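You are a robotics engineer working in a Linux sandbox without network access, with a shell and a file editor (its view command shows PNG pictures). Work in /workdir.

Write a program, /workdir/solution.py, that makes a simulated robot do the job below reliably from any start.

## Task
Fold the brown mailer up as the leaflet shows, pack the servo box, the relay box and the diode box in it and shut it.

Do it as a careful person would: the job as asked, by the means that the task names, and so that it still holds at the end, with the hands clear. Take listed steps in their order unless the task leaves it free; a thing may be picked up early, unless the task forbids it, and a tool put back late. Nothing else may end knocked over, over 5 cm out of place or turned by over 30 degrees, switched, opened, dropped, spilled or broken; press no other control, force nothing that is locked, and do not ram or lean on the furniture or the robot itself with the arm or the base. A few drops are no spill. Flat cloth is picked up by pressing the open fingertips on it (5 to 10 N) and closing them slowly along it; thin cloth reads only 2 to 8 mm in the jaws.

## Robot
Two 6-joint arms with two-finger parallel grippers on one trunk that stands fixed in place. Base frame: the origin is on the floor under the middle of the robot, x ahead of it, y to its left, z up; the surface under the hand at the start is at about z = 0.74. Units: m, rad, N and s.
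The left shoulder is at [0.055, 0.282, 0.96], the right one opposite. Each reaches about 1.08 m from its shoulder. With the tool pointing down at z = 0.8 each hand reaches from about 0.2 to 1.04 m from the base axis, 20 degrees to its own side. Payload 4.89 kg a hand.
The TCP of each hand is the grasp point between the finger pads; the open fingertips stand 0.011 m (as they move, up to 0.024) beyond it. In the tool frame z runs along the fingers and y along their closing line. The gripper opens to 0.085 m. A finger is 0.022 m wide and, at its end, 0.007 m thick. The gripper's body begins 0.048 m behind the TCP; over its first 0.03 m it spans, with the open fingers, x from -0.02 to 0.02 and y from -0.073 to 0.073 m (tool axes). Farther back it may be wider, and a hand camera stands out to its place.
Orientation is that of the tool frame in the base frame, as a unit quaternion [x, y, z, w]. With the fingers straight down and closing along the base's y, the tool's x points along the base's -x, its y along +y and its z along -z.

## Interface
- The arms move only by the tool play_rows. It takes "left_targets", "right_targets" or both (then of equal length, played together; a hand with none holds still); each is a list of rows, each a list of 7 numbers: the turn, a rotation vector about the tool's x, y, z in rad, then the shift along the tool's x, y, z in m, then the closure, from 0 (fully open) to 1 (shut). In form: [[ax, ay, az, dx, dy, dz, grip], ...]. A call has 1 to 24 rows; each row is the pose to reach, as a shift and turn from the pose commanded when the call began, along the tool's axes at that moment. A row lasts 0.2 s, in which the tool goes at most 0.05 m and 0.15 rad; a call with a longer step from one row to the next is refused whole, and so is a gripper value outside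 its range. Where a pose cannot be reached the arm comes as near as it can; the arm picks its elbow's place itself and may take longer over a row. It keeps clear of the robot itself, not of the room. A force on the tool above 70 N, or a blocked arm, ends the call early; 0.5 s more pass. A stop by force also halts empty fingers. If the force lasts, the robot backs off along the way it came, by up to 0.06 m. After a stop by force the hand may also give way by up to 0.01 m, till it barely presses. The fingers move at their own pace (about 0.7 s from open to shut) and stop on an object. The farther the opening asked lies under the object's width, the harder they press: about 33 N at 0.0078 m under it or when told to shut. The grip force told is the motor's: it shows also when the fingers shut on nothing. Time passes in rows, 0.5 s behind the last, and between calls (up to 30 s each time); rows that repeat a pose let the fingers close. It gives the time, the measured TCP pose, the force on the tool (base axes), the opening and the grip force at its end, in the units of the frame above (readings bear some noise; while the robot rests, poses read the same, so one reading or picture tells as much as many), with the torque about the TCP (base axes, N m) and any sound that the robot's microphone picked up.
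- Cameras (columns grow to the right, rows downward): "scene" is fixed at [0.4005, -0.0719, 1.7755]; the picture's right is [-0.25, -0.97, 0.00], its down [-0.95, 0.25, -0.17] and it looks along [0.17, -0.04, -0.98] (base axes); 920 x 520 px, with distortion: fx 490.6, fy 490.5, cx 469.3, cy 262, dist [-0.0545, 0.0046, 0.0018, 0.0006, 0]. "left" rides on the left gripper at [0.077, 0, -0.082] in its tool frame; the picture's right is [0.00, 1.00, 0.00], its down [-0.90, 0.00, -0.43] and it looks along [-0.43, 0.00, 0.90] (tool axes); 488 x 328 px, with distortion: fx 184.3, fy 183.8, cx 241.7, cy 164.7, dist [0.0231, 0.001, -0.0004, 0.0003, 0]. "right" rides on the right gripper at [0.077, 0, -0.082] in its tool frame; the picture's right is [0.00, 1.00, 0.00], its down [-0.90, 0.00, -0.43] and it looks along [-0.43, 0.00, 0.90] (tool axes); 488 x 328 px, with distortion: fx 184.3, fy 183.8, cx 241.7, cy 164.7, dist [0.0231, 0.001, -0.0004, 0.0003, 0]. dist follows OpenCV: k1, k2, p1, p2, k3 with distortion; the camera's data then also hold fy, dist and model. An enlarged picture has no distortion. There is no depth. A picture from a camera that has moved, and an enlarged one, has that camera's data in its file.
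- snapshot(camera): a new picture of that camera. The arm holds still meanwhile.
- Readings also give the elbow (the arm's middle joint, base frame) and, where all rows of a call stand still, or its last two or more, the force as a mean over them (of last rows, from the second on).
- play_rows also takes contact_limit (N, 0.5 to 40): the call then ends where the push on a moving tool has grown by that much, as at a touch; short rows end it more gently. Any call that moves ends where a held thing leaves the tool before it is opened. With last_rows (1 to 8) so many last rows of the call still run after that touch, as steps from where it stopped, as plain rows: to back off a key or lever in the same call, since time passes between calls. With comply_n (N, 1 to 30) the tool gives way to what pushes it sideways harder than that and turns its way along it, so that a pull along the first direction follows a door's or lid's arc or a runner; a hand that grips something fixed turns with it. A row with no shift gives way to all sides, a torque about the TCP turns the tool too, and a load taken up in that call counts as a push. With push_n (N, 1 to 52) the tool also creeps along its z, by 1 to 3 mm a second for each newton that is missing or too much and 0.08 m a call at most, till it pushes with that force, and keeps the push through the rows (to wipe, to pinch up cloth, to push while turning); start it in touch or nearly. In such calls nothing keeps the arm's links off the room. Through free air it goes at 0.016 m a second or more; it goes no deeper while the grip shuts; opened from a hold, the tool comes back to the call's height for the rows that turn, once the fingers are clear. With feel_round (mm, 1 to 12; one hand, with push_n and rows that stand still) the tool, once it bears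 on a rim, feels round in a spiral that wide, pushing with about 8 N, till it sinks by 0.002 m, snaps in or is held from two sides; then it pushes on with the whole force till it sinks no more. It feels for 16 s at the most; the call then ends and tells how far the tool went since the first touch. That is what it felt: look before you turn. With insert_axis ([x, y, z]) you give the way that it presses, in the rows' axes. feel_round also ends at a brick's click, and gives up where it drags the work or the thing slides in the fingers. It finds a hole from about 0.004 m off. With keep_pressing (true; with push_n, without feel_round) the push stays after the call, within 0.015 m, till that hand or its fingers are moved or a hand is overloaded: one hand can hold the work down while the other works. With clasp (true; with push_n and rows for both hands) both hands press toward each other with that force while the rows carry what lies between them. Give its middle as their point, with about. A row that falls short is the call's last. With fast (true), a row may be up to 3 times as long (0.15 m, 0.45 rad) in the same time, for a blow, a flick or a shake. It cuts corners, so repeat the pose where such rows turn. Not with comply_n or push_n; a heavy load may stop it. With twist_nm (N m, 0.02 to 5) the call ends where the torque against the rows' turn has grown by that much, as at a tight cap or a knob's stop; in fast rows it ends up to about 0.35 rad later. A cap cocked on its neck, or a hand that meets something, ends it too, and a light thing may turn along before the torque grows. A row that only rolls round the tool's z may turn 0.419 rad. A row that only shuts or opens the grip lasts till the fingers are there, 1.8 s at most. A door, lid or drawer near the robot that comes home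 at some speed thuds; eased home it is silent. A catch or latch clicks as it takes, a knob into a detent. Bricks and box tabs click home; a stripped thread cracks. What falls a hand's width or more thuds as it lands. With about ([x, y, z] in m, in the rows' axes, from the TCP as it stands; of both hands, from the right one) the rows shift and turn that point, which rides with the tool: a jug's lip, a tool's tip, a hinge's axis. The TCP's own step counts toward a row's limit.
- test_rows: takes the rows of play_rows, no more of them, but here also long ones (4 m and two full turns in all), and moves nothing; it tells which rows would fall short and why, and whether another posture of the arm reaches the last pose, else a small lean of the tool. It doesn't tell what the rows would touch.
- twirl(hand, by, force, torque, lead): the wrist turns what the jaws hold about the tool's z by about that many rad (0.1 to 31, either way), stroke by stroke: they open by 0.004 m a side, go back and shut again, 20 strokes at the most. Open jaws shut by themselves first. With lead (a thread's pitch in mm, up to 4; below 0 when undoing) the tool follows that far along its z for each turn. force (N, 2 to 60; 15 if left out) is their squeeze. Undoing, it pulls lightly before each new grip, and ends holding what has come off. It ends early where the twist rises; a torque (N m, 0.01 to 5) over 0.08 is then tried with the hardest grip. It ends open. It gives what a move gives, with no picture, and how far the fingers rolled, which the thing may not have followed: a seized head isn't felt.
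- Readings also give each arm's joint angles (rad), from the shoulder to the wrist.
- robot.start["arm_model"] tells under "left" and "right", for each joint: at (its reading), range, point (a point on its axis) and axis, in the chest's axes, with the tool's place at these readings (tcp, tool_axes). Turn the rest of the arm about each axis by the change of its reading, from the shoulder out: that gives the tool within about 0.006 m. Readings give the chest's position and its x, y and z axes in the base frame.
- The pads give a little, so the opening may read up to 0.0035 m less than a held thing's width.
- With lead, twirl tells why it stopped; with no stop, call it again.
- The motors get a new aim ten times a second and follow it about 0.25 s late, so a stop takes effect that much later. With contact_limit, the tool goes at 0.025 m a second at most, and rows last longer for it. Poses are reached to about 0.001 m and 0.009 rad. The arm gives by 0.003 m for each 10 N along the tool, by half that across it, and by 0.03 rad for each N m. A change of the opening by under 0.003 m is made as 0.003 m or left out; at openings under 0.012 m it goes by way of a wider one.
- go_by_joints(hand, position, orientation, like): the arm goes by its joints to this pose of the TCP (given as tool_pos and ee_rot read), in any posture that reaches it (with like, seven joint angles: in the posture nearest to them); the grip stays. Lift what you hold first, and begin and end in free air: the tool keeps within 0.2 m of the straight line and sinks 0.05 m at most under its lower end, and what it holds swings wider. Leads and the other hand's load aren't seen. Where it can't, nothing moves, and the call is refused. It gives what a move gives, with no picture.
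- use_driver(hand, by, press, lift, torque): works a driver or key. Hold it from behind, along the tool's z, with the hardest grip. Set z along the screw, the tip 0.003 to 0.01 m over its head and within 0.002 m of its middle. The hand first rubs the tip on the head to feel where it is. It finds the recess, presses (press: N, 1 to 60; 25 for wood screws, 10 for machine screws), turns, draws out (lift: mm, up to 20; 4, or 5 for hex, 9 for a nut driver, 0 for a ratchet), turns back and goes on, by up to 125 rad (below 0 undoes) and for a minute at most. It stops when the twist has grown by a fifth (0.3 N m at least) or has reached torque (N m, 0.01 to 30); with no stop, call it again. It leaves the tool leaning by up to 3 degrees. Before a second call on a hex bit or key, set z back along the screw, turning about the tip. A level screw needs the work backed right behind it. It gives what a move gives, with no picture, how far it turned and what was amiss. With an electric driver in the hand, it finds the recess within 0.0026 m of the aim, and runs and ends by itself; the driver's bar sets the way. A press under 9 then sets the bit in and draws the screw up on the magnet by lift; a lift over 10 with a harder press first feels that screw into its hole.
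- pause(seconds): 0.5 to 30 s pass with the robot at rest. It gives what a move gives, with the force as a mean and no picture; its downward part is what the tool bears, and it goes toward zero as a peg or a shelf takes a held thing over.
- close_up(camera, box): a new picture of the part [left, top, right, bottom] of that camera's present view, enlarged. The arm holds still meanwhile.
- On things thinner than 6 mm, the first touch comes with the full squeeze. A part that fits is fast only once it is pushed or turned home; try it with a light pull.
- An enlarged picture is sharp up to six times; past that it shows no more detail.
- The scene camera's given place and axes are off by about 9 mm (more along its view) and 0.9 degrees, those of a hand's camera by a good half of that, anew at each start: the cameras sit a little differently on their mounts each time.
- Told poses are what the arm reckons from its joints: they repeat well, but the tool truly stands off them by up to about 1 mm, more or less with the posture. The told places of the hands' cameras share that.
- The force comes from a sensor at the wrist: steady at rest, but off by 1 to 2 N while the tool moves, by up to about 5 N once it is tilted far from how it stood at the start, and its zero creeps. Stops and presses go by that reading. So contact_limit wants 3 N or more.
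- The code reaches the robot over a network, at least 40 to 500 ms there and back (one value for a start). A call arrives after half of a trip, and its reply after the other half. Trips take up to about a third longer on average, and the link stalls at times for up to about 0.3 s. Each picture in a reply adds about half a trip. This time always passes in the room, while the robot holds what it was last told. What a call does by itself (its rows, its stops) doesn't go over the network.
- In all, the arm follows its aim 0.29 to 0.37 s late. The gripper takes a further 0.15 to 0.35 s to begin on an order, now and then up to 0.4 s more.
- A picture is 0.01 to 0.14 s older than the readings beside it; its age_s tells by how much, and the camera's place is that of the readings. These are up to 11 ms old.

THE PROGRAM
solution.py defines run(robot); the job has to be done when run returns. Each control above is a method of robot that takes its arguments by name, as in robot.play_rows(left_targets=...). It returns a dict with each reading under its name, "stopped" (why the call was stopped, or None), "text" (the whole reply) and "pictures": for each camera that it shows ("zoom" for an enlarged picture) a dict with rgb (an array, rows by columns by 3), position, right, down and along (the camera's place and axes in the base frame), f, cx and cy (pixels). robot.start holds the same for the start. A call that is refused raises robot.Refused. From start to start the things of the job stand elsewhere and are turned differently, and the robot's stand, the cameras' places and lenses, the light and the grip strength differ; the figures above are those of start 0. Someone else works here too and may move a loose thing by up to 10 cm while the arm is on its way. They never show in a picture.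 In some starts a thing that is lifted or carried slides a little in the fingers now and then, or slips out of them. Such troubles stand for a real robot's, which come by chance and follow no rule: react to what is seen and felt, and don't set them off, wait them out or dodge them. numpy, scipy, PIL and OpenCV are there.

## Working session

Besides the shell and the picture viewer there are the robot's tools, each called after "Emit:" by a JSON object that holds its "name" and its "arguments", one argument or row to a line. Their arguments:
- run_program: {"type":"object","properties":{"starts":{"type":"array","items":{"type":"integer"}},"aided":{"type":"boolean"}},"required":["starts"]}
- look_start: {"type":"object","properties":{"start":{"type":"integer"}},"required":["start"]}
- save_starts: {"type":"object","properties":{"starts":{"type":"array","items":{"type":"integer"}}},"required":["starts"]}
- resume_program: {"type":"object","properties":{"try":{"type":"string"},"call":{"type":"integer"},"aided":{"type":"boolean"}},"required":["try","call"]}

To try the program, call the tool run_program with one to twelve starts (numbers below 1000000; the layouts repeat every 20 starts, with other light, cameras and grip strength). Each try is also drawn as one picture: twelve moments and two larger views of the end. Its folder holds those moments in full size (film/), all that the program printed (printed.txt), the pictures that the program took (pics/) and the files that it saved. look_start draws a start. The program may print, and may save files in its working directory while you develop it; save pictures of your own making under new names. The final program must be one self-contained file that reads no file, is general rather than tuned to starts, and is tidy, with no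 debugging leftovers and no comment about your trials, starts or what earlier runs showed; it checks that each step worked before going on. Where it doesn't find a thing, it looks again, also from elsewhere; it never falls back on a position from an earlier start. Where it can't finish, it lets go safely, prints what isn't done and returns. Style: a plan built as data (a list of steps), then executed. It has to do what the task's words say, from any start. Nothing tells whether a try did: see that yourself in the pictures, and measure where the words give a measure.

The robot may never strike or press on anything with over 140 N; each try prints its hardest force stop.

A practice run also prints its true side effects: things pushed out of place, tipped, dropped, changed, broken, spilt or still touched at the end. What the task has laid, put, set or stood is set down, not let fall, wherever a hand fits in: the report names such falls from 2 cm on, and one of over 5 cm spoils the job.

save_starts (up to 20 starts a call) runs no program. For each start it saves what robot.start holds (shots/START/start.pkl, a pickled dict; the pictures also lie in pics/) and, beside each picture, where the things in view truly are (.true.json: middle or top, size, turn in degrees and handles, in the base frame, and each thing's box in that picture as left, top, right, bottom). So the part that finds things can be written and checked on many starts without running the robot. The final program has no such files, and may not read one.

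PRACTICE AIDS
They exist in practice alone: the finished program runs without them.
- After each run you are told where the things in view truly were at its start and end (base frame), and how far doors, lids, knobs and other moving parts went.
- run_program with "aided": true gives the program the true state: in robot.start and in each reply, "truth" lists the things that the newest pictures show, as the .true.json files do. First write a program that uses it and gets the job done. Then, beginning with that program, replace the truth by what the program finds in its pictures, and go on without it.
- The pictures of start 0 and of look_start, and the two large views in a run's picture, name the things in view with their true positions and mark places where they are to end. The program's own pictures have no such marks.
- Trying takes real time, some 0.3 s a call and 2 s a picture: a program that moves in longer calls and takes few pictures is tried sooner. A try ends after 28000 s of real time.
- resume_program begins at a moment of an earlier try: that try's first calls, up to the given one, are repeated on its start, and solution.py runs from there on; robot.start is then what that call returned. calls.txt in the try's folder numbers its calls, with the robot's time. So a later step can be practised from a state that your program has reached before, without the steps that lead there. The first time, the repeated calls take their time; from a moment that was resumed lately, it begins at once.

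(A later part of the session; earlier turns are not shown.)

Emit:
{"name": "run_program", "arguments": {
  "starts": [48,49,51,53,54,35,56,58,59],
  "aided": true
}}

```text
start 48: the program ran to its end; ended at 662 s after 397 calls; force stops 0; side effects: none; picture: runs/063_start48/film.png
truly, at the start (base frame, m): brown mailer middle [0.562, 0.087, 0.741], turned -88.0 degrees; servo box middle [0.386, 0.163, 0.75], turned -66.0 degrees; brown mailer inside top [0.566, 0.087, 0.743], turned -88.0 degrees; relay box middle [0.753, -0.094, 0.75], turned -159.0 degrees; diode box middle [0.476, -0.172, 0.75], turned 144.0 degrees; brown mailer left outer wall middle [0.557, 0.204, 0.741], turned to -0.0 degrees (shut 90.0, open 0.0); brown mailer left front ear middle [0.476, 0.192, 0.741], turned to -0.0 degrees (shut 90.0, open 0.0); brown mailer left wall top middle [0.556, 0.236, 0.741], turned to 0.0 degrees (shut 90.0, open 0.0); brown mailer left inner wall middle [0.554, 0.268, 0.741], turned to 0.0 degrees (shut 90.0, open 0.0); brown mailer right inner wall middle [0.57, -0.095, 0.741], turned to 0.0 degrees (shut 90.0, open 0.0); brown mailer left back ear middle [0.639, 0.199, 0.741], turned to 0.0 degrees (shut 90.0, open 0.0); brown mailer front wall middle [0.48, 0.083, 0.741], turned to 0.0 degrees (shut 90.0, open 0.0); brown mailer right wall top middle [0.569, -0.063, 0.741], turned to 0.0 degrees (shut 90.0, open 0.0); brown mailer back wall middle [0.645, 0.09, 0.741], turned to -0.0 degrees (shut 90.0, open 0.0); brown mailer right outer wall middle [0.567, -0.031, 0.741], turned to -0.0 degrees (shut 90.0, open 0.0); brown mailer right front ear middle [0.485, -0.025, 0.741], turned to -0.0 degrees (shut 90.0, open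 0.0)
truly, at the end (base frame, m): brown mailer left wall top middle [0.466, 0.09, 0.8], turned to 81.3 degrees (shut 90.0, open 0.0); brown mailer right wall top middle [0.465, -0.08, 0.8], turned to 80.6 degrees (shut 90.0, open 0.0); brown mailer left front ear middle [0.435, 0.09, 0.769], turned to 89.5 degrees (shut 90.0, open 0.0); brown mailer left outer wall middle [0.466, 0.093, 0.771], turned to 89.6 degrees (shut 90.0, open 0.0); brown mailer left lid wing middle [0.467, 0.081, 0.777], turned to 93.2 degrees (shut 90.0, open 0.0); brown mailer left inner wall middle [0.466, 0.086, 0.772], turned to 97.9 degrees (shut 90.0, open 0.0); brown mailer right outer wall middle [0.465, -0.084, 0.771], turned to 89.6 degrees (shut 90.0, open 0.0); brown mailer right lid wing middle [0.466, -0.071, 0.777], turned to 91.6 degrees (shut 90.0, open 0.0); brown mailer right inner wall middle [0.465, -0.076, 0.772], turned to 98.6 degrees (shut 90.0, open 0.0); brown mailer lid middle [0.466, 0.005, 0.799], turned to 90.4 degrees (shut 90.0, open 0.0); brown mailer tuck flap middle [0.414, 0.005, 0.772], turned to 89.2 degrees (shut 90.0, open 0.0); brown mailer front wall middle [0.411, 0.005, 0.77], turned to 89.7 degrees (shut 90.0, open 0.0); brown mailer back wall middle [0.519, 0.005, 0.771], turned to 90.6 degrees (shut 90.0, open 0.0)
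truly, parts that move: brown mailer left outer wall turns from 90 (shut) to 0 (open) degrees: -0 at the start, -1.4 to 90.4 on the way, 89.6 at the end; brown mailer left front ear turns from 90 (shut) to 0 (open) degrees: -0 at the start, -74.7 to 165.4 on the way, 89.5 at the end; brown mailer left wall top turns from 90 (shut) to 0 (open) degrees: 0 at the start, -0.9 to 98.6 on the way, 81.3 at the end; brown mailer left inner wall turns from 90 (shut) to 0 (open) degrees: 0 at the start, 0 to 104.9 on the way, 97.9 at the end; brown mailer right inner wall turns from 90 (shut) to 0 (open) degrees: 0 at the start, 0 to 104.8 on the way, 98.6 at the end; brown mailer left back ear turns from 90 (shut) to 0 (open) degrees: 0 at the start, -49.7 to 162.5 on the way, 89.5 at the end; brown mailer front wall turns from 90 (shut) to 0 (open) degrees: 0 at the start, 0 to 162.6 on the way, 89.7 at the end; brown mailer right wall top turns from 90 (shut) to 0 (open) degrees: 0 at the start, -1.2 to 98.7 on the way, 80.6 at the end
ALL DONE
 t 662
(465.2,4.6,-90.4) FW=90 BW=91 LID=90 TF=89 LFE=90 LBE=90 LOW=90 LWT=81 LIW=98 LLW=93 RFE=90 RBE=90 ROW=90 RWT=80 RIW=99 RLW=92

start 49: the program ran to its end; ended at 730 s after 397 calls; force stops 0; side effects: none; picture: runs/063_start49/film.png
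truly, at the start (base frame, m): brown mailer middle [0.611, 0.083, 0.741], turned 158.0 degrees; servo box middle [0.578, 0.288, 0.75], turned 180.0 degrees; brown mailer inside top [0.61, 0.079, 0.743], turned 158.0 degrees; relay box middle [0.796, -0.201, 0.75], turned 72.0 degrees; diode box middle [0.353, -0.112, 0.75], turned 4.0 degrees; brown mailer tuck flap middle [0.52, -0.142, 0.741], turned to -0.0 degrees (shut 90.0, open 0.0); brown mailer lid middle [0.549, -0.07, 0.741], turned to -0.0 degrees (shut 90.0, open 0.0); brown mailer left lid wing middle [0.64, -0.107, 0.741], turned to 0.0 degrees (shut 90.0, open 0.0); brown mailer right lid wing middle [0.458, -0.033, 0.741], turned to 0.0 degrees (shut 90.0, open 0.0); brown mailer back wall middle [0.58, 0.006, 0.741], turned to -0.0 degrees (shut 90.0, open 0.0); brown mailer left back ear middle [0.681, -0.034, 0.741], turned to 0.0 degrees (shut 90.0, open 0.0); brown mailer right back ear middle [0.48, 0.048, 0.741], turned to 0.0 degrees (shut 90.0, open 0.0); brown mailer front wall middle [0.642, 0.159, 0.741], turned to 0.0 degrees (shut 90.0, open 0.0); brown mailer right front ear middle [0.541, 0.199, 0.741], turned to -0.0 degrees (shut 90.0, open 0.0); brown mailer left outer wall middle [0.72, 0.038, 0.741], turned to -0.0 degrees (shut 90.0, open 0.0); brown mailer left wall top middle [0.75, 0.026, 0.741], turned to 0.0 degrees (shut 90.0, open 0.0)
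truly, at the end (base frame, m): brown mailer middle [0.464, -0.003, 0.741], turned -89.0 degrees; brown mailer left wall top middle [0.463, 0.082, 0.8], turned to 82.6 degrees (shut 90.0, open 0.0); brown mailer right wall top middle [0.466, -0.088, 0.8], turned to 81.3 degrees (shut 90.0, open 0.0); brown mailer left front ear middle [0.432, 0.081, 0.769], turned to 89.5 degrees (shut 90.0, open 0.0); brown mailer right front ear middle [0.436, -0.089, 0.769], turned to 89.5 degrees (shut 90.0, open 0.0); brown mailer left outer wall middle [0.463, 0.085, 0.771], turned to 89.6 degrees (shut 90.0, open 0.0); brown mailer left lid wing middle [0.464, 0.073, 0.776], turned to 92.1 degrees (shut 90.0, open 0.0); brown mailer right outer wall middle [0.466, -0.092, 0.771], turned to 89.6 degrees (shut 90.0, open 0.0); brown mailer left inner wall middle [0.463, 0.078, 0.772], turned to 96.7 degrees (shut 90.0, open 0.0); brown mailer right lid wing middle [0.467, -0.079, 0.776], turned to 94.4 degrees (shut 90.0, open 0.0); brown mailer right inner wall middle [0.466, -0.085, 0.772], turned to 97.9 degrees (shut 90.0, open 0.0); brown mailer lid middle [0.465, -0.003, 0.797], turned to 91.5 degrees (shut 90.0, open 0.0); brown mailer front wall middle [0.41, -0.004, 0.77], turned to 89.7 degrees (shut 90.0, open 0.0); brown mailer tuck flap middle [0.413, -0.004, 0.77], turned to 88.0 degrees (shut 90.0, open 0.0); brown mailer back wall middle [0.518, -0.002, 0.771], turned to 90.7 degrees (shut 90.0, open 0.0)
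truly, parts that move: brown mailer tuck flap turns from 90 (shut) to 0 (open) degrees: -0 at the start, -0 to 111.9 on the way, 88 at the end; brown mailer lid turns from 90 (shut) to 0 (open) degrees: -0 at the start, -23.8 to 91.5 on the way, 91.5 at the end; brown mailer left lid wing turns from 90 (shut) to 0 (open) degrees: 0 at the start, -0.3 to 172 on the way, 92.1 at the end; brown mailer right lid wing turns from 90 (shut) to 0 (open) degrees: 0 at the start, -0.4 to 172 on the way, 94.4 at the end; brown mailer back wall turns from 90 (shut) to 0 (open) degrees: -0 at the start, -0 to 158.3 on the way, 90.7 at the end; brown mailer left back ear turns from 90 (shut) to 0 (open) degrees: 0 at the start, -58.5 to 160.8 on the way, 89.5 at the end; brown mailer right back ear turns from 90 (shut) to 0 (open) degrees: 0 at the start, -58.5 to 162.6 on the way, 89.5 at the end; brown mailer front wall turns from 90 (shut) to 0 (open) degrees: 0 at the start, 0 to 162.6 on the way, 89.7 at the end
ALL DONE
move the mailer to the work place x2 t 730
(464.2,-3.8,-89.0) FW=90 BW=91 LID=92 TF=88 LFE=90 LBE=90 LOW=90 LWT=83 LIW=97 LLW=92 RFE=90 RBE=90 ROW=90 RWT=81 RIW=98 RLW=94

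start 51: the program ran to its end; ended at 649 s after 381 calls; force stops 0; side effects: none; picture: runs/063_start51/film.png
truly, at the start (base frame, m): brown mailer middle [0.632, 0.024, 0.741], turned -101.0 degrees; servo box middle [0.496, 0.204, 0.75], turned -12.0 degrees; brown mailer inside top [0.636, 0.023, 0.743], turned -101.0 degrees; relay box middle [0.52, -0.228, 0.75], turned -67.0 degrees; diode box middle [0.819, -0.197, 0.75], turned 75.0 degrees; brown mailer left inner wall middle [0.668, 0.202, 0.741], turned to 0.0 degrees (shut 90.0, open 0.0); brown mailer left wall top middle [0.662, 0.171, 0.741], turned to 0.0 degrees (shut 90.0, open 0.0); brown mailer left outer wall middle [0.656, 0.139, 0.741], turned to -0.0 degrees (shut 90.0, open 0.0); brown mailer left back ear middle [0.734, 0.114, 0.741], turned to 0.0 degrees (shut 90.0, open 0.0); brown mailer left front ear middle [0.574, 0.147, 0.741], turned to -0.0 degrees (shut 90.0, open 0.0); brown mailer right inner wall middle [0.597, -0.154, 0.741], turned to 0.0 degrees (shut 90.0, open 0.0); brown mailer right wall top middle [0.603, -0.123, 0.741], turned to 0.0 degrees (shut 90.0, open 0.0); brown mailer left lid wing middle [0.814, 0.088, 0.741], turned to 0.0 degrees (shut 90.0, open 0.0); brown mailer right outer wall middle [0.609, -0.091, 0.741], turned to -0.0 degrees (shut 90.0, open 0.0); brown mailer right front ear middle [0.531, -0.066, 0.741], turned to -0.0 degrees (shut 90.0, open 0.0); brown mailer right back ear middle [0.691, -0.099, 0.741], turned to 0.0 degrees (shut 90.0, open 0.0)
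truly, at the end (base frame, m): brown mailer middle [0.468, -0.001, 0.741], turned -90.0 degrees; brown mailer left wall top middle [0.467, 0.084, 0.8], turned to 81.0 degrees (shut 90.0, open 0.0); brown mailer right wall top middle [0.468, -0.086, 0.8], turned to 81.0 degrees (shut 90.0, open 0.0); brown mailer right front ear middle [0.438, -0.087, 0.769], turned to 89.5 degrees (shut 90.0, open 0.0); brown mailer left outer wall middle [0.467, 0.087, 0.771], turned to 89.6 degrees (shut 90.0, open 0.0); brown mailer right outer wall middle [0.469, -0.09, 0.771], turned to 89.6 degrees (shut 90.0, open 0.0); brown mailer left lid wing middle [0.469, 0.074, 0.777], turned to 94.3 degrees (shut 90.0, open 0.0); brown mailer right lid wing middle [0.469, -0.077, 0.776], turned to 92.5 degrees (shut 90.0, open 0.0); brown mailer left inner wall middle [0.467, 0.08, 0.772], turned to 98.2 degrees (shut 90.0, open 0.0); brown mailer right inner wall middle [0.468, -0.083, 0.772], turned to 98.2 degrees (shut 90.0, open 0.0); brown mailer lid middle [0.469, -0.001, 0.798], turned to 91.3 degrees (shut 90.0, open 0.0); brown mailer tuck flap middle [0.417, -0.002, 0.77], turned to 88.2 degrees (shut 90.0, open 0.0); brown mailer front wall middle [0.414, -0.002, 0.77], turned to 89.7 degrees (shut 90.0, open 0.0); brown mailer back wall middle [0.522, -0.001, 0.771], turned to 90.7 degrees (shut 90.0, open 0.0)
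truly, parts that move: brown mailer left inner wall turns from 90 (shut) to 0 (open) degrees: 0 at the start, 0 to 109.1 on the way, 98.2 at the end; brown mailer left wall top turns from 90 (shut) to 0 (open) degrees: 0 at the start, -1.1 to 98 on the way, 81 at the end; brown mailer left outer wall turns from 90 (shut) to 0 (open) degrees: -0 at the start, -1.3 to 90.5 on the way, 89.6 at the end; brown mailer left back ear turns from 90 (shut) to 0 (open) degrees: 0 at the start, -51.1 to 161.7 on the way, 89.5 at the end; brown mailer left front ear turns from 90 (shut) to 0 (open) degrees: -0 at the start, -64.7 to 165 on the way, 89.5 at the end; brown mailer right inner wall turns from 90 (shut) to 0 (open) degrees: 0 at the start, 0 to 108.1 on the way, 98.2 at the end; brown mailer right wall top turns from 90 (shut) to 0 (open) degrees: 0 at the start, -1.2 to 98.8 on the way, 81 at the end; brown mailer left lid wing turns from 90 (shut) to 0 (open) degrees: 0 at the start, 0 to 172 on the way, 94.3 at the end
ALL DONE
 t 649
(467.9,-1.8,-89.7) FW=90 BW=91 LID=91 TF=88 LFE=90 LBE=90 LOW=89 LWT=81 LIW=98 LLW=94 RFE=90 RBE=90 ROW=90 RWT=81 RIW=98 RLW=92

start 53: the program ran to its end; ended at 693 s after 429 calls; force stops 0; side effects: none; picture: runs/063_start53/film.png
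truly, at the start (base frame, m): brown mailer middle [0.629, -0.019, 0.741], turned 64.0 degrees; servo box middle [0.608, 0.172, 0.75], turned -138.0 degrees; brown mailer inside top [0.625, -0.018, 0.743], turned 64.0 degrees; relay box middle [0.642, -0.252, 0.75], turned 63.0 degrees; diode box middle [0.747, -0.285, 0.75], turned 119.0 degrees; brown mailer right back ear middle [0.603, 0.114, 0.741], turned to 0.0 degrees (shut 90.0, open 0.0); brown mailer right lid wing middle [0.524, 0.141, 0.741], turned to 0.0 degrees (shut 90.0, open 0.0); brown mailer right inner wall middle [0.709, 0.144, 0.741], turned to 0.0 degrees (shut 90.0, open 0.0); brown mailer right wall top middle [0.695, 0.115, 0.741], turned to 0.0 degrees (shut 90.0, open 0.0); brown mailer right outer wall middle [0.68, 0.086, 0.741], turned to -0.0 degrees (shut 90.0, open 0.0); brown mailer back wall middle [0.554, 0.017, 0.741], turned to -0.0 degrees (shut 90.0, open 0.0); brown mailer lid middle [0.481, 0.053, 0.741], turned to -0.0 degrees (shut 90.0, open 0.0); brown mailer right front ear middle [0.75, 0.042, 0.741], turned to -0.0 degrees (shut 90.0, open 0.0); brown mailer tuck flap middle [0.411, 0.087, 0.741], turned to -0.0 degrees (shut 90.0, open 0.0); brown mailer left front ear middle [0.654, -0.153, 0.741], turned to -0.0 degrees (shut 90.0, open 0.0); brown mailer front wall middle [0.703, -0.056, 0.741], turned to 0.0 degrees (shut 90.0, open 0.0)
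truly, at the end (base frame, m): brown mailer middle [0.47, -0.037, 0.741], turned -89.0 degrees; brown mailer left wall top middle [0.468, 0.048, 0.8], turned to 81.9 degrees (shut 90.0, open 0.0); brown mailer right wall top middle [0.472, -0.123, 0.8], turned to 80.3 degrees (shut 90.0, open 0.0); brown mailer right front ear middle [0.442, -0.123, 0.769], turned to 89.5 degrees (shut 90.0, open 0.0); brown mailer left outer wall middle [0.468, 0.051, 0.771], turned to 89.6 degrees (shut 90.0, open 0.0); brown mailer right outer wall middle [0.472, -0.126, 0.771], turned to 89.6 degrees (shut 90.0, open 0.0); brown mailer left lid wing middle [0.47, 0.039, 0.777], turned to 91.0 degrees (shut 90.0, open 0.0); brown mailer right lid wing middle [0.473, -0.114, 0.777], turned to 92.0 degrees (shut 90.0, open 0.0); brown mailer left inner wall middle [0.469, 0.044, 0.772], turned to 97.3 degrees (shut 90.0, open 0.0); brown mailer right inner wall middle [0.472, -0.119, 0.772], turned to 98.8 degrees (shut 90.0, open 0.0); brown mailer lid middle [0.471, -0.037, 0.798], turned to 91.2 degrees (shut 90.0, open 0.0); brown mailer tuck flap middle [0.419, -0.038, 0.771], turned to 88.3 degrees (shut 90.0, open 0.0); brown mailer front wall middle [0.416, -0.038, 0.77], turned to 89.7 degrees (shut 90.0, open 0.0); brown mailer back wall middle [0.524, -0.036, 0.771], turned to 90.7 degrees (shut 90.0, open 0.0)
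truly, parts that move: brown mailer right back ear turns from 90 (shut) to 0 (open) degrees: 0 at the start, -48.7 to 161.2 on the way, 89.5 at the end; brown mailer right lid wing turns from 90 (shut) to 0 (open) degrees: 0 at the start, 0 to 172 on the way, 92 at the end; brown mailer right inner wall turns from 90 (shut) to 0 (open) degrees: 0 at the start, 0 to 108.7 on the way, 98.8 at the end; brown mailer right wall top turns from 90 (shut) to 0 (open) degrees: 0 at the start, -0.9 to 98.1 on the way, 80.3 at the end; brown mailer right outer wall turns from 90 (shut) to 0 (open) degrees: -0 at the start, -0.5 to 90.5 on the way, 89.6 at the end; brown mailer back wall turns from 90 (shut) to 0 (open) degrees: -0 at the start, -0 to 155.5 on the way, 90.7 at the end; brown mailer lid turns from 90 (shut) to 0 (open) degrees: -0 at the start, -23.3 to 91.2 on the way, 91.2 at the end; brown mailer right front ear turns from 90 (shut) to 0 (open) degrees: -0 at the start, -74.9 to 165.3 on the way, 89.5 at the end
ALL DONE
move the mailer to the work place x2 t 692
(470.0,-38.0,-88.8) FW=90 BW=91 LID=91 TF=88 LFE=90 LBE=90 LOW=89 LWT=82 LIW=97 LLW=91 RFE=90 RBE=90 ROW=90 RWT=80 RIW=99 RLW=92

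start 54: the program ran to its end; ended at 680 s after 394 calls; force stops 0; side effects: none; picture: runs/063_start54/film.png
truly, at the start (base frame, m): brown mailer middle [0.578, -0.123, 0.741], turned 17.0 degrees; servo box middle [0.767, 0.105, 0.75], turned 171.0 degrees; brown mailer inside top [0.577, -0.119, 0.743], turned 17.0 degrees; relay box middle [0.53, -0.31, 0.75], turned -80.0 degrees; diode box middle [0.785, -0.28, 0.75], turned 160.0 degrees; brown mailer left front ear middle [0.498, -0.233, 0.741], turned to -0.0 degrees (shut 90.0, open 0.0); brown mailer tuck flap middle [0.508, 0.109, 0.741], turned to -0.0 degrees (shut 90.0, open 0.0); brown mailer lid middle [0.531, 0.034, 0.741], turned to -0.0 degrees (shut 90.0, open 0.0); brown mailer right lid wing middle [0.624, 0.063, 0.741], turned to 0.0 degrees (shut 90.0, open 0.0); brown mailer front wall middle [0.602, -0.202, 0.741], turned to 0.0 degrees (shut 90.0, open 0.0); brown mailer left wall top middle [0.435, -0.167, 0.741], turned to 0.0 degrees (shut 90.0, open 0.0); brown mailer left inner wall middle [0.405, -0.176, 0.741], turned to 0.0 degrees (shut 90.0, open 0.0); brown mailer left outer wall middle [0.466, -0.157, 0.741], turned to -0.0 degrees (shut 90.0, open 0.0); brown mailer back wall middle [0.554, -0.044, 0.741], turned to -0.0 degrees (shut 90.0, open 0.0); brown mailer left lid wing middle [0.437, 0.006, 0.741], turned to 0.0 degrees (shut 90.0, open 0.0); brown mailer right back ear middle [0.659, -0.013, 0.741], turned to 0.0 degrees (shut 90.0, open 0.0)
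truly, at the end (base frame, m): brown mailer middle [0.471, -0.001, 0.741], turned -89.0 degrees; brown mailer left wall top middle [0.47, 0.085, 0.8], turned to 81.4 degrees (shut 90.0, open 0.0); brown mailer right wall top middle [0.472, -0.086, 0.8], turned to 81.3 degrees (shut 90.0, open 0.0); brown mailer left front ear middle [0.439, 0.084, 0.769], turned to 89.5 degrees (shut 90.0, open 0.0); brown mailer left outer wall middle [0.47, 0.088, 0.771], turned to 89.6 degrees (shut 90.0, open 0.0); brown mailer left lid wing middle [0.471, 0.076, 0.776], turned to 92.4 degrees (shut 90.0, open 0.0); brown mailer left inner wall middle [0.47, 0.081, 0.772], turned to 97.8 degrees (shut 90.0, open 0.0); brown mailer right outer wall middle [0.472, -0.089, 0.771], turned to 89.6 degrees (shut 90.0, open 0.0); brown mailer right lid wing middle [0.473, -0.077, 0.776], turned to 92.2 degrees (shut 90.0, open 0.0); brown mailer right inner wall middle [0.472, -0.082, 0.772], turned to 97.9 degrees (shut 90.0, open 0.0); brown mailer lid middle [0.471, -0.001, 0.797], turned to 91.5 degrees (shut 90.0, open 0.0); brown mailer front wall middle [0.416, -0.001, 0.77], turned to 89.6 degrees (shut 90.0, open 0.0); brown mailer tuck flap middle [0.419, -0.001, 0.77], turned to 88.0 degrees (shut 90.0, open 0.0); brown mailer back wall middle [0.524, 0.0, 0.771], turned to 90.8 degrees (shut 90.0, open 0.0)
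truly, parts that move: brown mailer left front ear turns from 90 (shut) to 0 (open) degrees: -0 at the start, -65.3 to 164.4 on the way, 89.5 at the end; brown mailer tuck flap turns from 90 (shut) to 0 (open) degrees: -0 at the start, -0 to 110.8 on the way, 88 at the end; brown mailer lid turns from 90 (shut) to 0 (open) degrees: -0 at the start, -23.7 to 91.5 on the way, 91.5 at the end; brown mailer right lid wing turns from 90 (shut) to 0 (open) degrees: 0 at the start, 0 to 172 on the way, 92.2 at the end; brown mailer front wall turns from 90 (shut) to 0 (open) degrees: 0 at the start, 0 to 160.4 on the way, 89.6 at the end; brown mailer left wall top turns from 90 (shut) to 0 (open) degrees: 0 at the start, -1.1 to 98 on the way, 81.4 at the end; brown mailer left inner wall turns from 90 (shut) to 0 (open) degrees: 0 at the start, 0 to 108.9 on the way, 97.8 at the end; brown mailer left outer wall turns from 90 (shut) to 0 (open) degrees: -0 at the start, -1.1 to 90.4 on the way, 89.6 at the end
ALL DONE
move the mailer to the work place x2 t 680
(471.0,-0.8,-89.4) FW=90 BW=91 LID=92 TF=88 LFE=90 LBE=90 LOW=89 LWT=81 LIW=98 LLW=92 RFE=90 RBE=90 ROW=90 RWT=81 RIW=98 RLW=92

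start 35: the program ran to its end; ended at 684 s after 420 calls; force stops 0; side effects: none; picture: runs/063_start35/film.png
truly, at the start (base frame, m): brown mailer middle [0.525, 0.1, 0.741], turned -150.0 degrees; servo box middle [0.587, 0.298, 0.75], turned -105.0 degrees; brown mailer inside top [0.527, 0.097, 0.743], turned -150.0 degrees; relay box middle [0.511, -0.24, 0.75], turned 94.0 degrees; diode box middle [0.711, -0.204, 0.75], turned 97.0 degrees; brown mailer right lid wing middle [0.522, -0.092, 0.741], turned to 0.0 degrees (shut 90.0, open 0.0); brown mailer tuck flap middle [0.646, -0.11, 0.741], turned to -0.0 degrees (shut 90.0, open 0.0); brown mailer left inner wall middle [0.683, 0.19, 0.741], turned to 0.0 degrees (shut 90.0, open 0.0); brown mailer left front ear middle [0.579, 0.225, 0.741], turned to -0.0 degrees (shut 90.0, open 0.0); brown mailer left wall top middle [0.655, 0.174, 0.741], turned to 0.0 degrees (shut 90.0, open 0.0); brown mailer lid middle [0.607, -0.043, 0.741], turned to -0.0 degrees (shut 90.0, open 0.0); brown mailer left outer wall middle [0.627, 0.158, 0.741], turned to -0.0 degrees (shut 90.0, open 0.0); brown mailer right back ear middle [0.472, -0.025, 0.741], turned to 0.0 degrees (shut 90.0, open 0.0); brown mailer back wall middle [0.567, 0.028, 0.741], turned to -0.0 degrees (shut 90.0, open 0.0); brown mailer left back ear middle [0.66, 0.083, 0.741], turned to 0.0 degrees (shut 90.0, open 0.0); brown mailer front wall middle [0.484, 0.172, 0.741], turned to 0.0 degrees (shut 90.0, open 0.0)
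truly, at the end (base frame, m): brown mailer middle [0.463, -0.005, 0.741], turned -89.0 degrees; brown mailer left wall top middle [0.461, 0.08, 0.8], turned to 80.6 degrees (shut 90.0, open 0.0); brown mailer right wall top middle [0.465, -0.09, 0.8], turned to 80.7 degrees (shut 90.0, open 0.0); brown mailer left outer wall middle [0.461, 0.083, 0.771], turned to 89.6 degrees (shut 90.0, open 0.0); brown mailer left lid wing middle [0.462, 0.07, 0.777], turned to 93.8 degrees (shut 90.0, open 0.0); brown mailer right front ear middle [0.434, -0.091, 0.769], turned to 89.5 degrees (shut 90.0, open 0.0); brown mailer left inner wall middle [0.461, 0.076, 0.772], turned to 98.6 degrees (shut 90.0, open 0.0); brown mailer right outer wall middle [0.465, -0.094, 0.771], turned to 89.6 degrees (shut 90.0, open 0.0); brown mailer right lid wing middle [0.465, -0.082, 0.777], turned to 90.7 degrees (shut 90.0, open 0.0); brown mailer right inner wall middle [0.465, -0.087, 0.772], turned to 98.5 degrees (shut 90.0, open 0.0); brown mailer lid middle [0.463, -0.005, 0.798], turned to 91.1 degrees (shut 90.0, open 0.0); brown mailer tuck flap middle [0.411, -0.006, 0.771], turned to 88.5 degrees (shut 90.0, open 0.0); brown mailer front wall middle [0.408, -0.006, 0.77], turned to 89.7 degrees (shut 90.0, open 0.0); brown mailer back wall middle [0.516, -0.004, 0.771], turned to 90.7 degrees (shut 90.0, open 0.0)
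truly, parts that move: brown mailer right lid wing turns from 90 (shut) to 0 (open) degrees: 0 at the start, -0.2 to 172 on the way, 90.7 at the end; brown mailer tuck flap turns from 90 (shut) to 0 (open) degrees: -0 at the start, -0 to 109.7 on the way, 88.5 at the end; brown mailer left inner wall turns from 90 (shut) to 0 (open) degrees: 0 at the start, 0 to 101 on the way, 98.6 at the end; brown mailer left front ear turns from 90 (shut) to 0 (open) degrees: -0 at the start, -73.4 to 166.7 on the way, 89.5 at the end; brown mailer left wall top turns from 90 (shut) to 0 (open) degrees: 0 at the start, -0.8 to 98 on the way, 80.6 at the end; brown mailer lid turns from 90 (shut) to 0 (open) degrees: -0 at the start, -23.8 to 91.1 on the way, 91.1 at the end; brown mailer left outer wall turns from 90 (shut) to 0 (open) degrees: -0 at the start, -1.1 to 90.4 on the way, 89.6 at the end; brown mailer right back ear turns from 90 (shut) to 0 (open) degrees: 0 at the start, -52.8 to 163 on the way, 89.5 at the end
ALL DONE
raise the front wall x2 t 684
(463.0,-8.0,-88.8) FW=90 BW=91 LID=91 TF=88 LFE=90 LBE=90 LOW=90 LWT=81 LIW=99 LLW=94 RFE=90 RBE=90 ROW=90 RWT=81 RIW=99 RLW=91

start 56: the program ran to its end; ended at 691 s after 396 calls; force stops 1, the hardest at 70 N; side effects: none; picture: runs/063_start56/film.png
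truly, at the start (base frame, m): brown mailer middle [0.403, -0.027, 0.741], turned -130.0 degrees; servo box middle [0.584, 0.199, 0.75], turned -93.0 degrees; brown mailer inside top [0.406, -0.029, 0.743], turned -130.0 degrees; relay box middle [0.402, -0.273, 0.75], turned 152.0 degrees; diode box middle [0.574, -0.308, 0.75], turned 114.0 degrees; brown mailer left inner wall middle [0.519, 0.114, 0.741], turned to 0.0 degrees (shut 90.0, open 0.0); brown mailer left wall top middle [0.498, 0.089, 0.741], turned to 0.0 degrees (shut 90.0, open 0.0); brown mailer left outer wall middle [0.478, 0.064, 0.741], turned to -0.0 degrees (shut 90.0, open 0.0); brown mailer left front ear middle [0.409, 0.109, 0.741], turned to -0.0 degrees (shut 90.0, open 0.0); brown mailer left back ear middle [0.535, 0.005, 0.741], turned to 0.0 degrees (shut 90.0, open 0.0); brown mailer left lid wing middle [0.593, -0.056, 0.741], turned to 0.0 degrees (shut 90.0, open 0.0); mailer leaflet middle [0.839, -0.036, 0.873], turned -69.0 degrees; brown mailer tuck flap middle [0.59, -0.181, 0.741], turned to -0.0 degrees (shut 90.0, open 0.0); brown mailer front wall middle [0.339, 0.026, 0.741], turned to 0.0 degrees (shut 90.0, open 0.0); brown mailer back wall middle [0.467, -0.079, 0.741], turned to -0.0 degrees (shut 90.0, open 0.0); switch carton middle [0.975, -0.418, 0.8], turned -90.0 degrees
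truly, at the end (base frame, m): brown mailer middle [0.41, -0.073, 0.741], turned -91.0 degrees; brown mailer left wall top middle [0.411, 0.013, 0.8], turned to 80.9 degrees (shut 90.0, open 0.0); brown mailer right wall top middle [0.41, -0.158, 0.8], turned to 80.4 degrees (shut 90.0, open 0.0); brown mailer left front ear middle [0.381, 0.013, 0.769], turned to 89.5 degrees (shut 90.0, open 0.0); brown mailer right front ear middle [0.379, -0.157, 0.769], turned to 89.5 degrees (shut 90.0, open 0.0); brown mailer left outer wall middle [0.412, 0.016, 0.771], turned to 89.6 degrees (shut 90.0, open 0.0); brown mailer left lid wing middle [0.412, 0.003, 0.777], turned to 92.3 degrees (shut 90.0, open 0.0); brown mailer right outer wall middle [0.409, -0.161, 0.771], turned to 89.6 degrees (shut 90.0, open 0.0); brown mailer left inner wall middle [0.411, 0.009, 0.772], turned to 98.3 degrees (shut 90.0, open 0.0); brown mailer right lid wing middle [0.41, -0.149, 0.777], turned to 92.4 degrees (shut 90.0, open 0.0); brown mailer right inner wall middle [0.41, -0.154, 0.772], turned to 98.8 degrees (shut 90.0, open 0.0); brown mailer lid middle [0.411, -0.073, 0.798], turned to 90.8 degrees (shut 90.0, open 0.0); brown mailer tuck flap middle [0.359, -0.072, 0.771], turned to 88.8 degrees (shut 90.0, open 0.0); brown mailer front wall middle [0.356, -0.072, 0.77], turned to 89.4 degrees (shut 90.0, open 0.0); brown mailer back wall middle [0.464, -0.073, 0.771], turned to 90.9 degrees (shut 90.0, open 0.0)
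truly, parts that move: brown mailer left inner wall turns from 90 (shut) to 0 (open) degrees: 0 at the start, 0 to 108.9 on the way, 98.3 at the end; brown mailer left wall top turns from 90 (shut) to 0 (open) degrees: 0 at the start, -1 to 98.8 on the way, 80.9 at the end; brown mailer left outer wall turns from 90 (shut) to 0 (open) degrees: -0 at the start, -1.4 to 90.4 on the way, 89.6 at the end; brown mailer left front ear turns from 90 (shut) to 0 (open) degrees: -0 at the start, -69.7 to 165.4 on the way, 89.5 at the end; brown mailer left back ear turns from 90 (shut) to 0 (open) degrees: 0 at the start, -51.9 to 161.6 on the way, 89.5 at the end; brown mailer left lid wing turns from 90 (shut) to 0 (open) degrees: 0 at the start, 0 to 172 on the way, 92.3 at the end; brown mailer tuck flap turns from 90 (shut) to 0 (open) degrees: -0 at the start, -0 to 106.4 on the way, 88.8 at the end; brown mailer front wall turns from 90 (shut) to 0 (open) degrees: 0 at the start, 0 to 161.3 on the way, 89.4 at the end
Trouble in "raise the front wall": stopped in row 4 (right hand): the force on the tool passed its limit at 70 N (the readings are from after the stop); the commanded pose is now the measured one
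ALL DONE
raise the front wall x2 t 691
(410.1,-73.0,-90.9) FW=89 BW=91 LID=91 TF=89 LFE=90 LBE=90 LOW=89 LWT=81 LIW=98 LLW=92 RFE=90 RBE=90 ROW=90 RWT=80 RIW=99 RLW=92

start 58: the program ran to its end; ended at 762 s after 410 calls; force stops 0; side effects: none; picture: runs/063_start58/film.png
truly, at the start (base frame, m): brown mailer middle [0.464, -0.025, 0.741], turned 48.0 degrees; servo box middle [0.501, 0.22, 0.75], turned 53.0 degrees; brown mailer inside top [0.461, -0.022, 0.743], turned 48.0 degrees; relay box middle [0.645, -0.159, 0.75], turned -121.0 degrees; diode box middle [0.646, -0.267, 0.75], turned -83.0 degrees; brown mailer right inner wall middle [0.585, 0.111, 0.741], turned to 0.0 degrees (shut 90.0, open 0.0); brown mailer right wall top middle [0.564, 0.087, 0.741], turned to 0.0 degrees (shut 90.0, open 0.0); brown mailer right back ear middle [0.476, 0.111, 0.741], turned to 0.0 degrees (shut 90.0, open 0.0); brown mailer right outer wall middle [0.542, 0.063, 0.741], turned to -0.0 degrees (shut 90.0, open 0.0); brown mailer right lid wing middle [0.406, 0.159, 0.741], turned to 0.0 degrees (shut 90.0, open 0.0); brown mailer right front ear middle [0.597, 0.002, 0.741], turned to -0.0 degrees (shut 90.0, open 0.0); brown mailer left front ear middle [0.453, -0.16, 0.741], turned to -0.0 degrees (shut 90.0, open 0.0); brown mailer front wall middle [0.526, -0.08, 0.741], turned to 0.0 degrees (shut 90.0, open 0.0); brown mailer back wall middle [0.402, 0.031, 0.741], turned to -0.0 degrees (shut 90.0, open 0.0); mailer leaflet middle [0.849, -0.037, 0.873], turned -93.0 degrees; brown mailer lid middle [0.341, 0.085, 0.741], turned to -0.0 degrees (shut 90.0, open 0.0)
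truly, at the end (base frame, m): brown mailer left wall top middle [0.427, 0.083, 0.8], turned to 82.1 degrees (shut 90.0, open 0.0); brown mailer right wall top middle [0.43, -0.088, 0.8], turned to 80.9 degrees (shut 90.0, open 0.0); brown mailer left front ear middle [0.396, 0.082, 0.769], turned to 89.5 degrees (shut 90.0, open 0.0); brown mailer right front ear middle [0.4, -0.088, 0.769], turned to 89.5 degrees (shut 90.0, open 0.0); brown mailer right outer wall middle [0.43, -0.091, 0.771], turned to 89.6 degrees (shut 90.0, open 0.0); brown mailer left outer wall middle [0.427, 0.086, 0.771], turned to 89.6 degrees (shut 90.0, open 0.0); brown mailer left lid wing middle [0.427, 0.074, 0.778], turned to 92.4 degrees (shut 90.0, open 0.0); brown mailer right lid wing middle [0.43, -0.078, 0.778], turned to 94.4 degrees (shut 90.0, open 0.0); brown mailer right inner wall middle [0.43, -0.084, 0.772], turned to 98.3 degrees (shut 90.0, open 0.0); brown mailer left inner wall middle [0.427, 0.079, 0.772], turned to 97.1 degrees (shut 90.0, open 0.0); brown mailer lid middle [0.429, -0.002, 0.799], turned to 90.0 degrees (shut 90.0, open 0.0); brown mailer tuck flap middle [0.377, -0.003, 0.773], turned to 89.6 degrees (shut 90.0, open 0.0); brown mailer front wall middle [0.374, -0.003, 0.77], turned to 89.5 degrees (shut 90.0, open 0.0); brown mailer back wall middle [0.482, -0.001, 0.771], turned to 90.8 degrees (shut 90.0, open 0.0)
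truly, parts that move: brown mailer right inner wall turns from 90 (shut) to 0 (open) degrees: 0 at the start, 0 to 109.9 on the way, 98.3 at the end; brown mailer right wall top turns from 90 (shut) to 0 (open) degrees: 0 at the start, -1.1 to 98.4 on the way, 80.9 at the end; brown mailer right back ear turns from 90 (shut) to 0 (open) degrees: 0 at the start, -57.6 to 162.3 on the way, 89.5 at the end; brown mailer right outer wall turns from 90 (shut) to 0 (open) degrees: -0 at the start, -0.2 to 90.5 on the way, 89.6 at the end; brown mailer right lid wing turns from 90 (shut) to 0 (open) degrees: 0 at the start, 0 to 172 on the way, 94.4 at the end; brown mailer right front ear turns from 90 (shut) to 0 (open) degrees: -0 at the start, -68.2 to 165.5 on the way, 89.5 at the end; brown mailer left front ear turns from 90 (shut) to 0 (open) degrees: -0 at the start, -68.2 to 166.7 on the way, 89.5 at the end; brown mailer front wall turns from 90 (shut) to 0 (open) degrees: 0 at the start, 0 to 161.2 on the way, 89.5 at the end
ALL DONE
move the mailer to the work place x3 t 762
(428.0,-3.0,-88.8) FW=90 BW=91 LID=90 TF=90 LFE=90 LBE=90 LOW=90 LWT=82 LIW=98 LLW=92 RFE=90 RBE=90 ROW=90 RWT=81 RIW=98 RLW=94

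start 59: the program ran to its end; ended at 646 s after 417 calls; force stops 0; side effects: none; picture: runs/063_start59/film.png
truly, at the start (base frame, m): brown mailer middle [0.603, -0.008, 0.741], turned -56.0 degrees; servo box middle [0.465, 0.24, 0.75], turned -37.0 degrees; brown mailer inside top [0.606, -0.005, 0.743], turned -56.0 degrees; relay box middle [0.533, -0.202, 0.75], turned -83.0 degrees; diode box middle [0.838, -0.121, 0.75], turned 112.0 degrees; brown mailer right inner wall middle [0.705, -0.157, 0.741], turned to 0.0 degrees (shut 90.0, open 0.0); brown mailer right front ear middle [0.597, -0.143, 0.741], turned to -0.0 degrees (shut 90.0, open 0.0); brown mailer right wall top middle [0.687, -0.131, 0.741], turned to 0.0 degrees (shut 90.0, open 0.0); brown mailer right outer wall middle [0.669, -0.104, 0.741], turned to -0.0 degrees (shut 90.0, open 0.0); brown mailer left inner wall middle [0.5, 0.142, 0.741], turned to 0.0 degrees (shut 90.0, open 0.0); brown mailer left wall top middle [0.518, 0.116, 0.741], turned to 0.0 degrees (shut 90.0, open 0.0); brown mailer left outer wall middle [0.536, 0.089, 0.741], turned to -0.0 degrees (shut 90.0, open 0.0); brown mailer left back ear middle [0.608, 0.128, 0.741], turned to 0.0 degrees (shut 90.0, open 0.0); brown mailer left front ear middle [0.474, 0.036, 0.741], turned to -0.0 degrees (shut 90.0, open 0.0); brown mailer right back ear middle [0.731, -0.051, 0.741], turned to 0.0 degrees (shut 90.0, open 0.0); brown mailer left lid wing middle [0.683, 0.167, 0.741], turned to 0.0 degrees (shut 90.0, open 0.0)
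truly, at the end (base frame, m): brown mailer middle [0.443, -0.038, 0.742], turned -88.0 degrees; servo box middle [0.464, -0.056, 0.753], turned -88.0 degrees; brown mailer inside top [0.447, -0.038, 0.743], turned -88.0 degrees; relay box middle [0.458, -0.094, 0.753], turned -91.0 degrees; diode box middle [0.461, -0.147, 0.75], turned 92.0 degrees; brown mailer left lid wing middle [0.511, 0.062, 0.85], turned to 0.5 degrees (shut 90.0, open 0.0); brown mailer left wall top middle [0.44, 0.047, 0.8], turned to 81.0 degrees (shut 90.0, open 0.0); brown mailer left outer wall middle [0.44, 0.05, 0.771], turned to 89.6 degrees (shut 90.0, open 0.0); brown mailer left inner wall middle [0.44, 0.043, 0.772], turned to 98.2 degrees (shut 90.0, open 0.0); brown mailer right lid wing middle [0.519, -0.134, 0.85], turned to 0.1 degrees (shut 90.0, open 0.0); brown mailer right wall top middle [0.447, -0.124, 0.799], turned to 94.8 degrees (shut 90.0, open 0.0); brown mailer tuck flap middle [0.519, -0.036, 0.92], turned to 49.1 degrees (shut 90.0, open 0.0); brown mailer lid middle [0.515, -0.036, 0.849], turned to -19.2 degrees (shut 90.0, open 0.0); brown mailer right front ear middle [0.417, -0.125, 0.769], turned to 89.5 degrees (shut 90.0, open 0.0); brown mailer right outer wall middle [0.447, -0.127, 0.771], turned to 89.5 degrees (shut 90.0, open 0.0); brown mailer right inner wall middle [0.447, -0.12, 0.77], turned to 84.4 degrees (shut 90.0, open 0.0)
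truly, parts that move: brown mailer right inner wall turns from 90 (shut) to 0 (open) degrees: 0 at the start, 0 to 101.3 on the way, 84.4 at the end; brown mailer right front ear turns from 90 (shut) to 0 (open) degrees: -0 at the start, -74.7 to 166.8 on the way, 89.5 at the end; brown mailer right wall top turns from 90 (shut) to 0 (open) degrees: 0 at the start, -1.2 to 98.1 on the way, 94.8 at the end; brown mailer right outer wall turns from 90 (shut) to 0 (open) degrees: -0 at the start, -0.3 to 90.5 on the way, 89.5 at the end; brown mailer left inner wall turns from 90 (shut) to 0 (open) degrees: 0 at the start, 0 to 109.2 on the way, 98.2 at the end; brown mailer left wall top turns from 90 (shut) to 0 (open) degrees: 0 at the start, -1.1 to 98 on the way, 81 at the end; brown mailer left outer wall turns from 90 (shut) to 0 (open) degrees: -0 at the start, -1.4 to 90.4 on the way, 89.6 at the end; brown mailer left back ear turns from 90 (shut) to 0 (open) degrees: 0 at the start, -58.8 to 158.4 on the way, 89.5 at the end
Trouble in "pack the diode box": stopped in row 19 (right hand): the held thing left the tool; the commanded pose is now the measured one
Trouble in "pack the diode box": the fingers came down on the diode box
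Trouble in "pack the diode box": the left hand did not find the side wall
Trouble in "pack the diode box": the left hand did not find the side wall
FAILED 24 pack the diode box call 413
pack the diode box x5 t 646
(455.0,-7.2,-86.2) FW=90 BW=90 LID=-19 LFE=90 LBE=90 LOW=90 LWT=81 LIW=98 RFE=90 RBE=83 ROW=89 RWT=94
```

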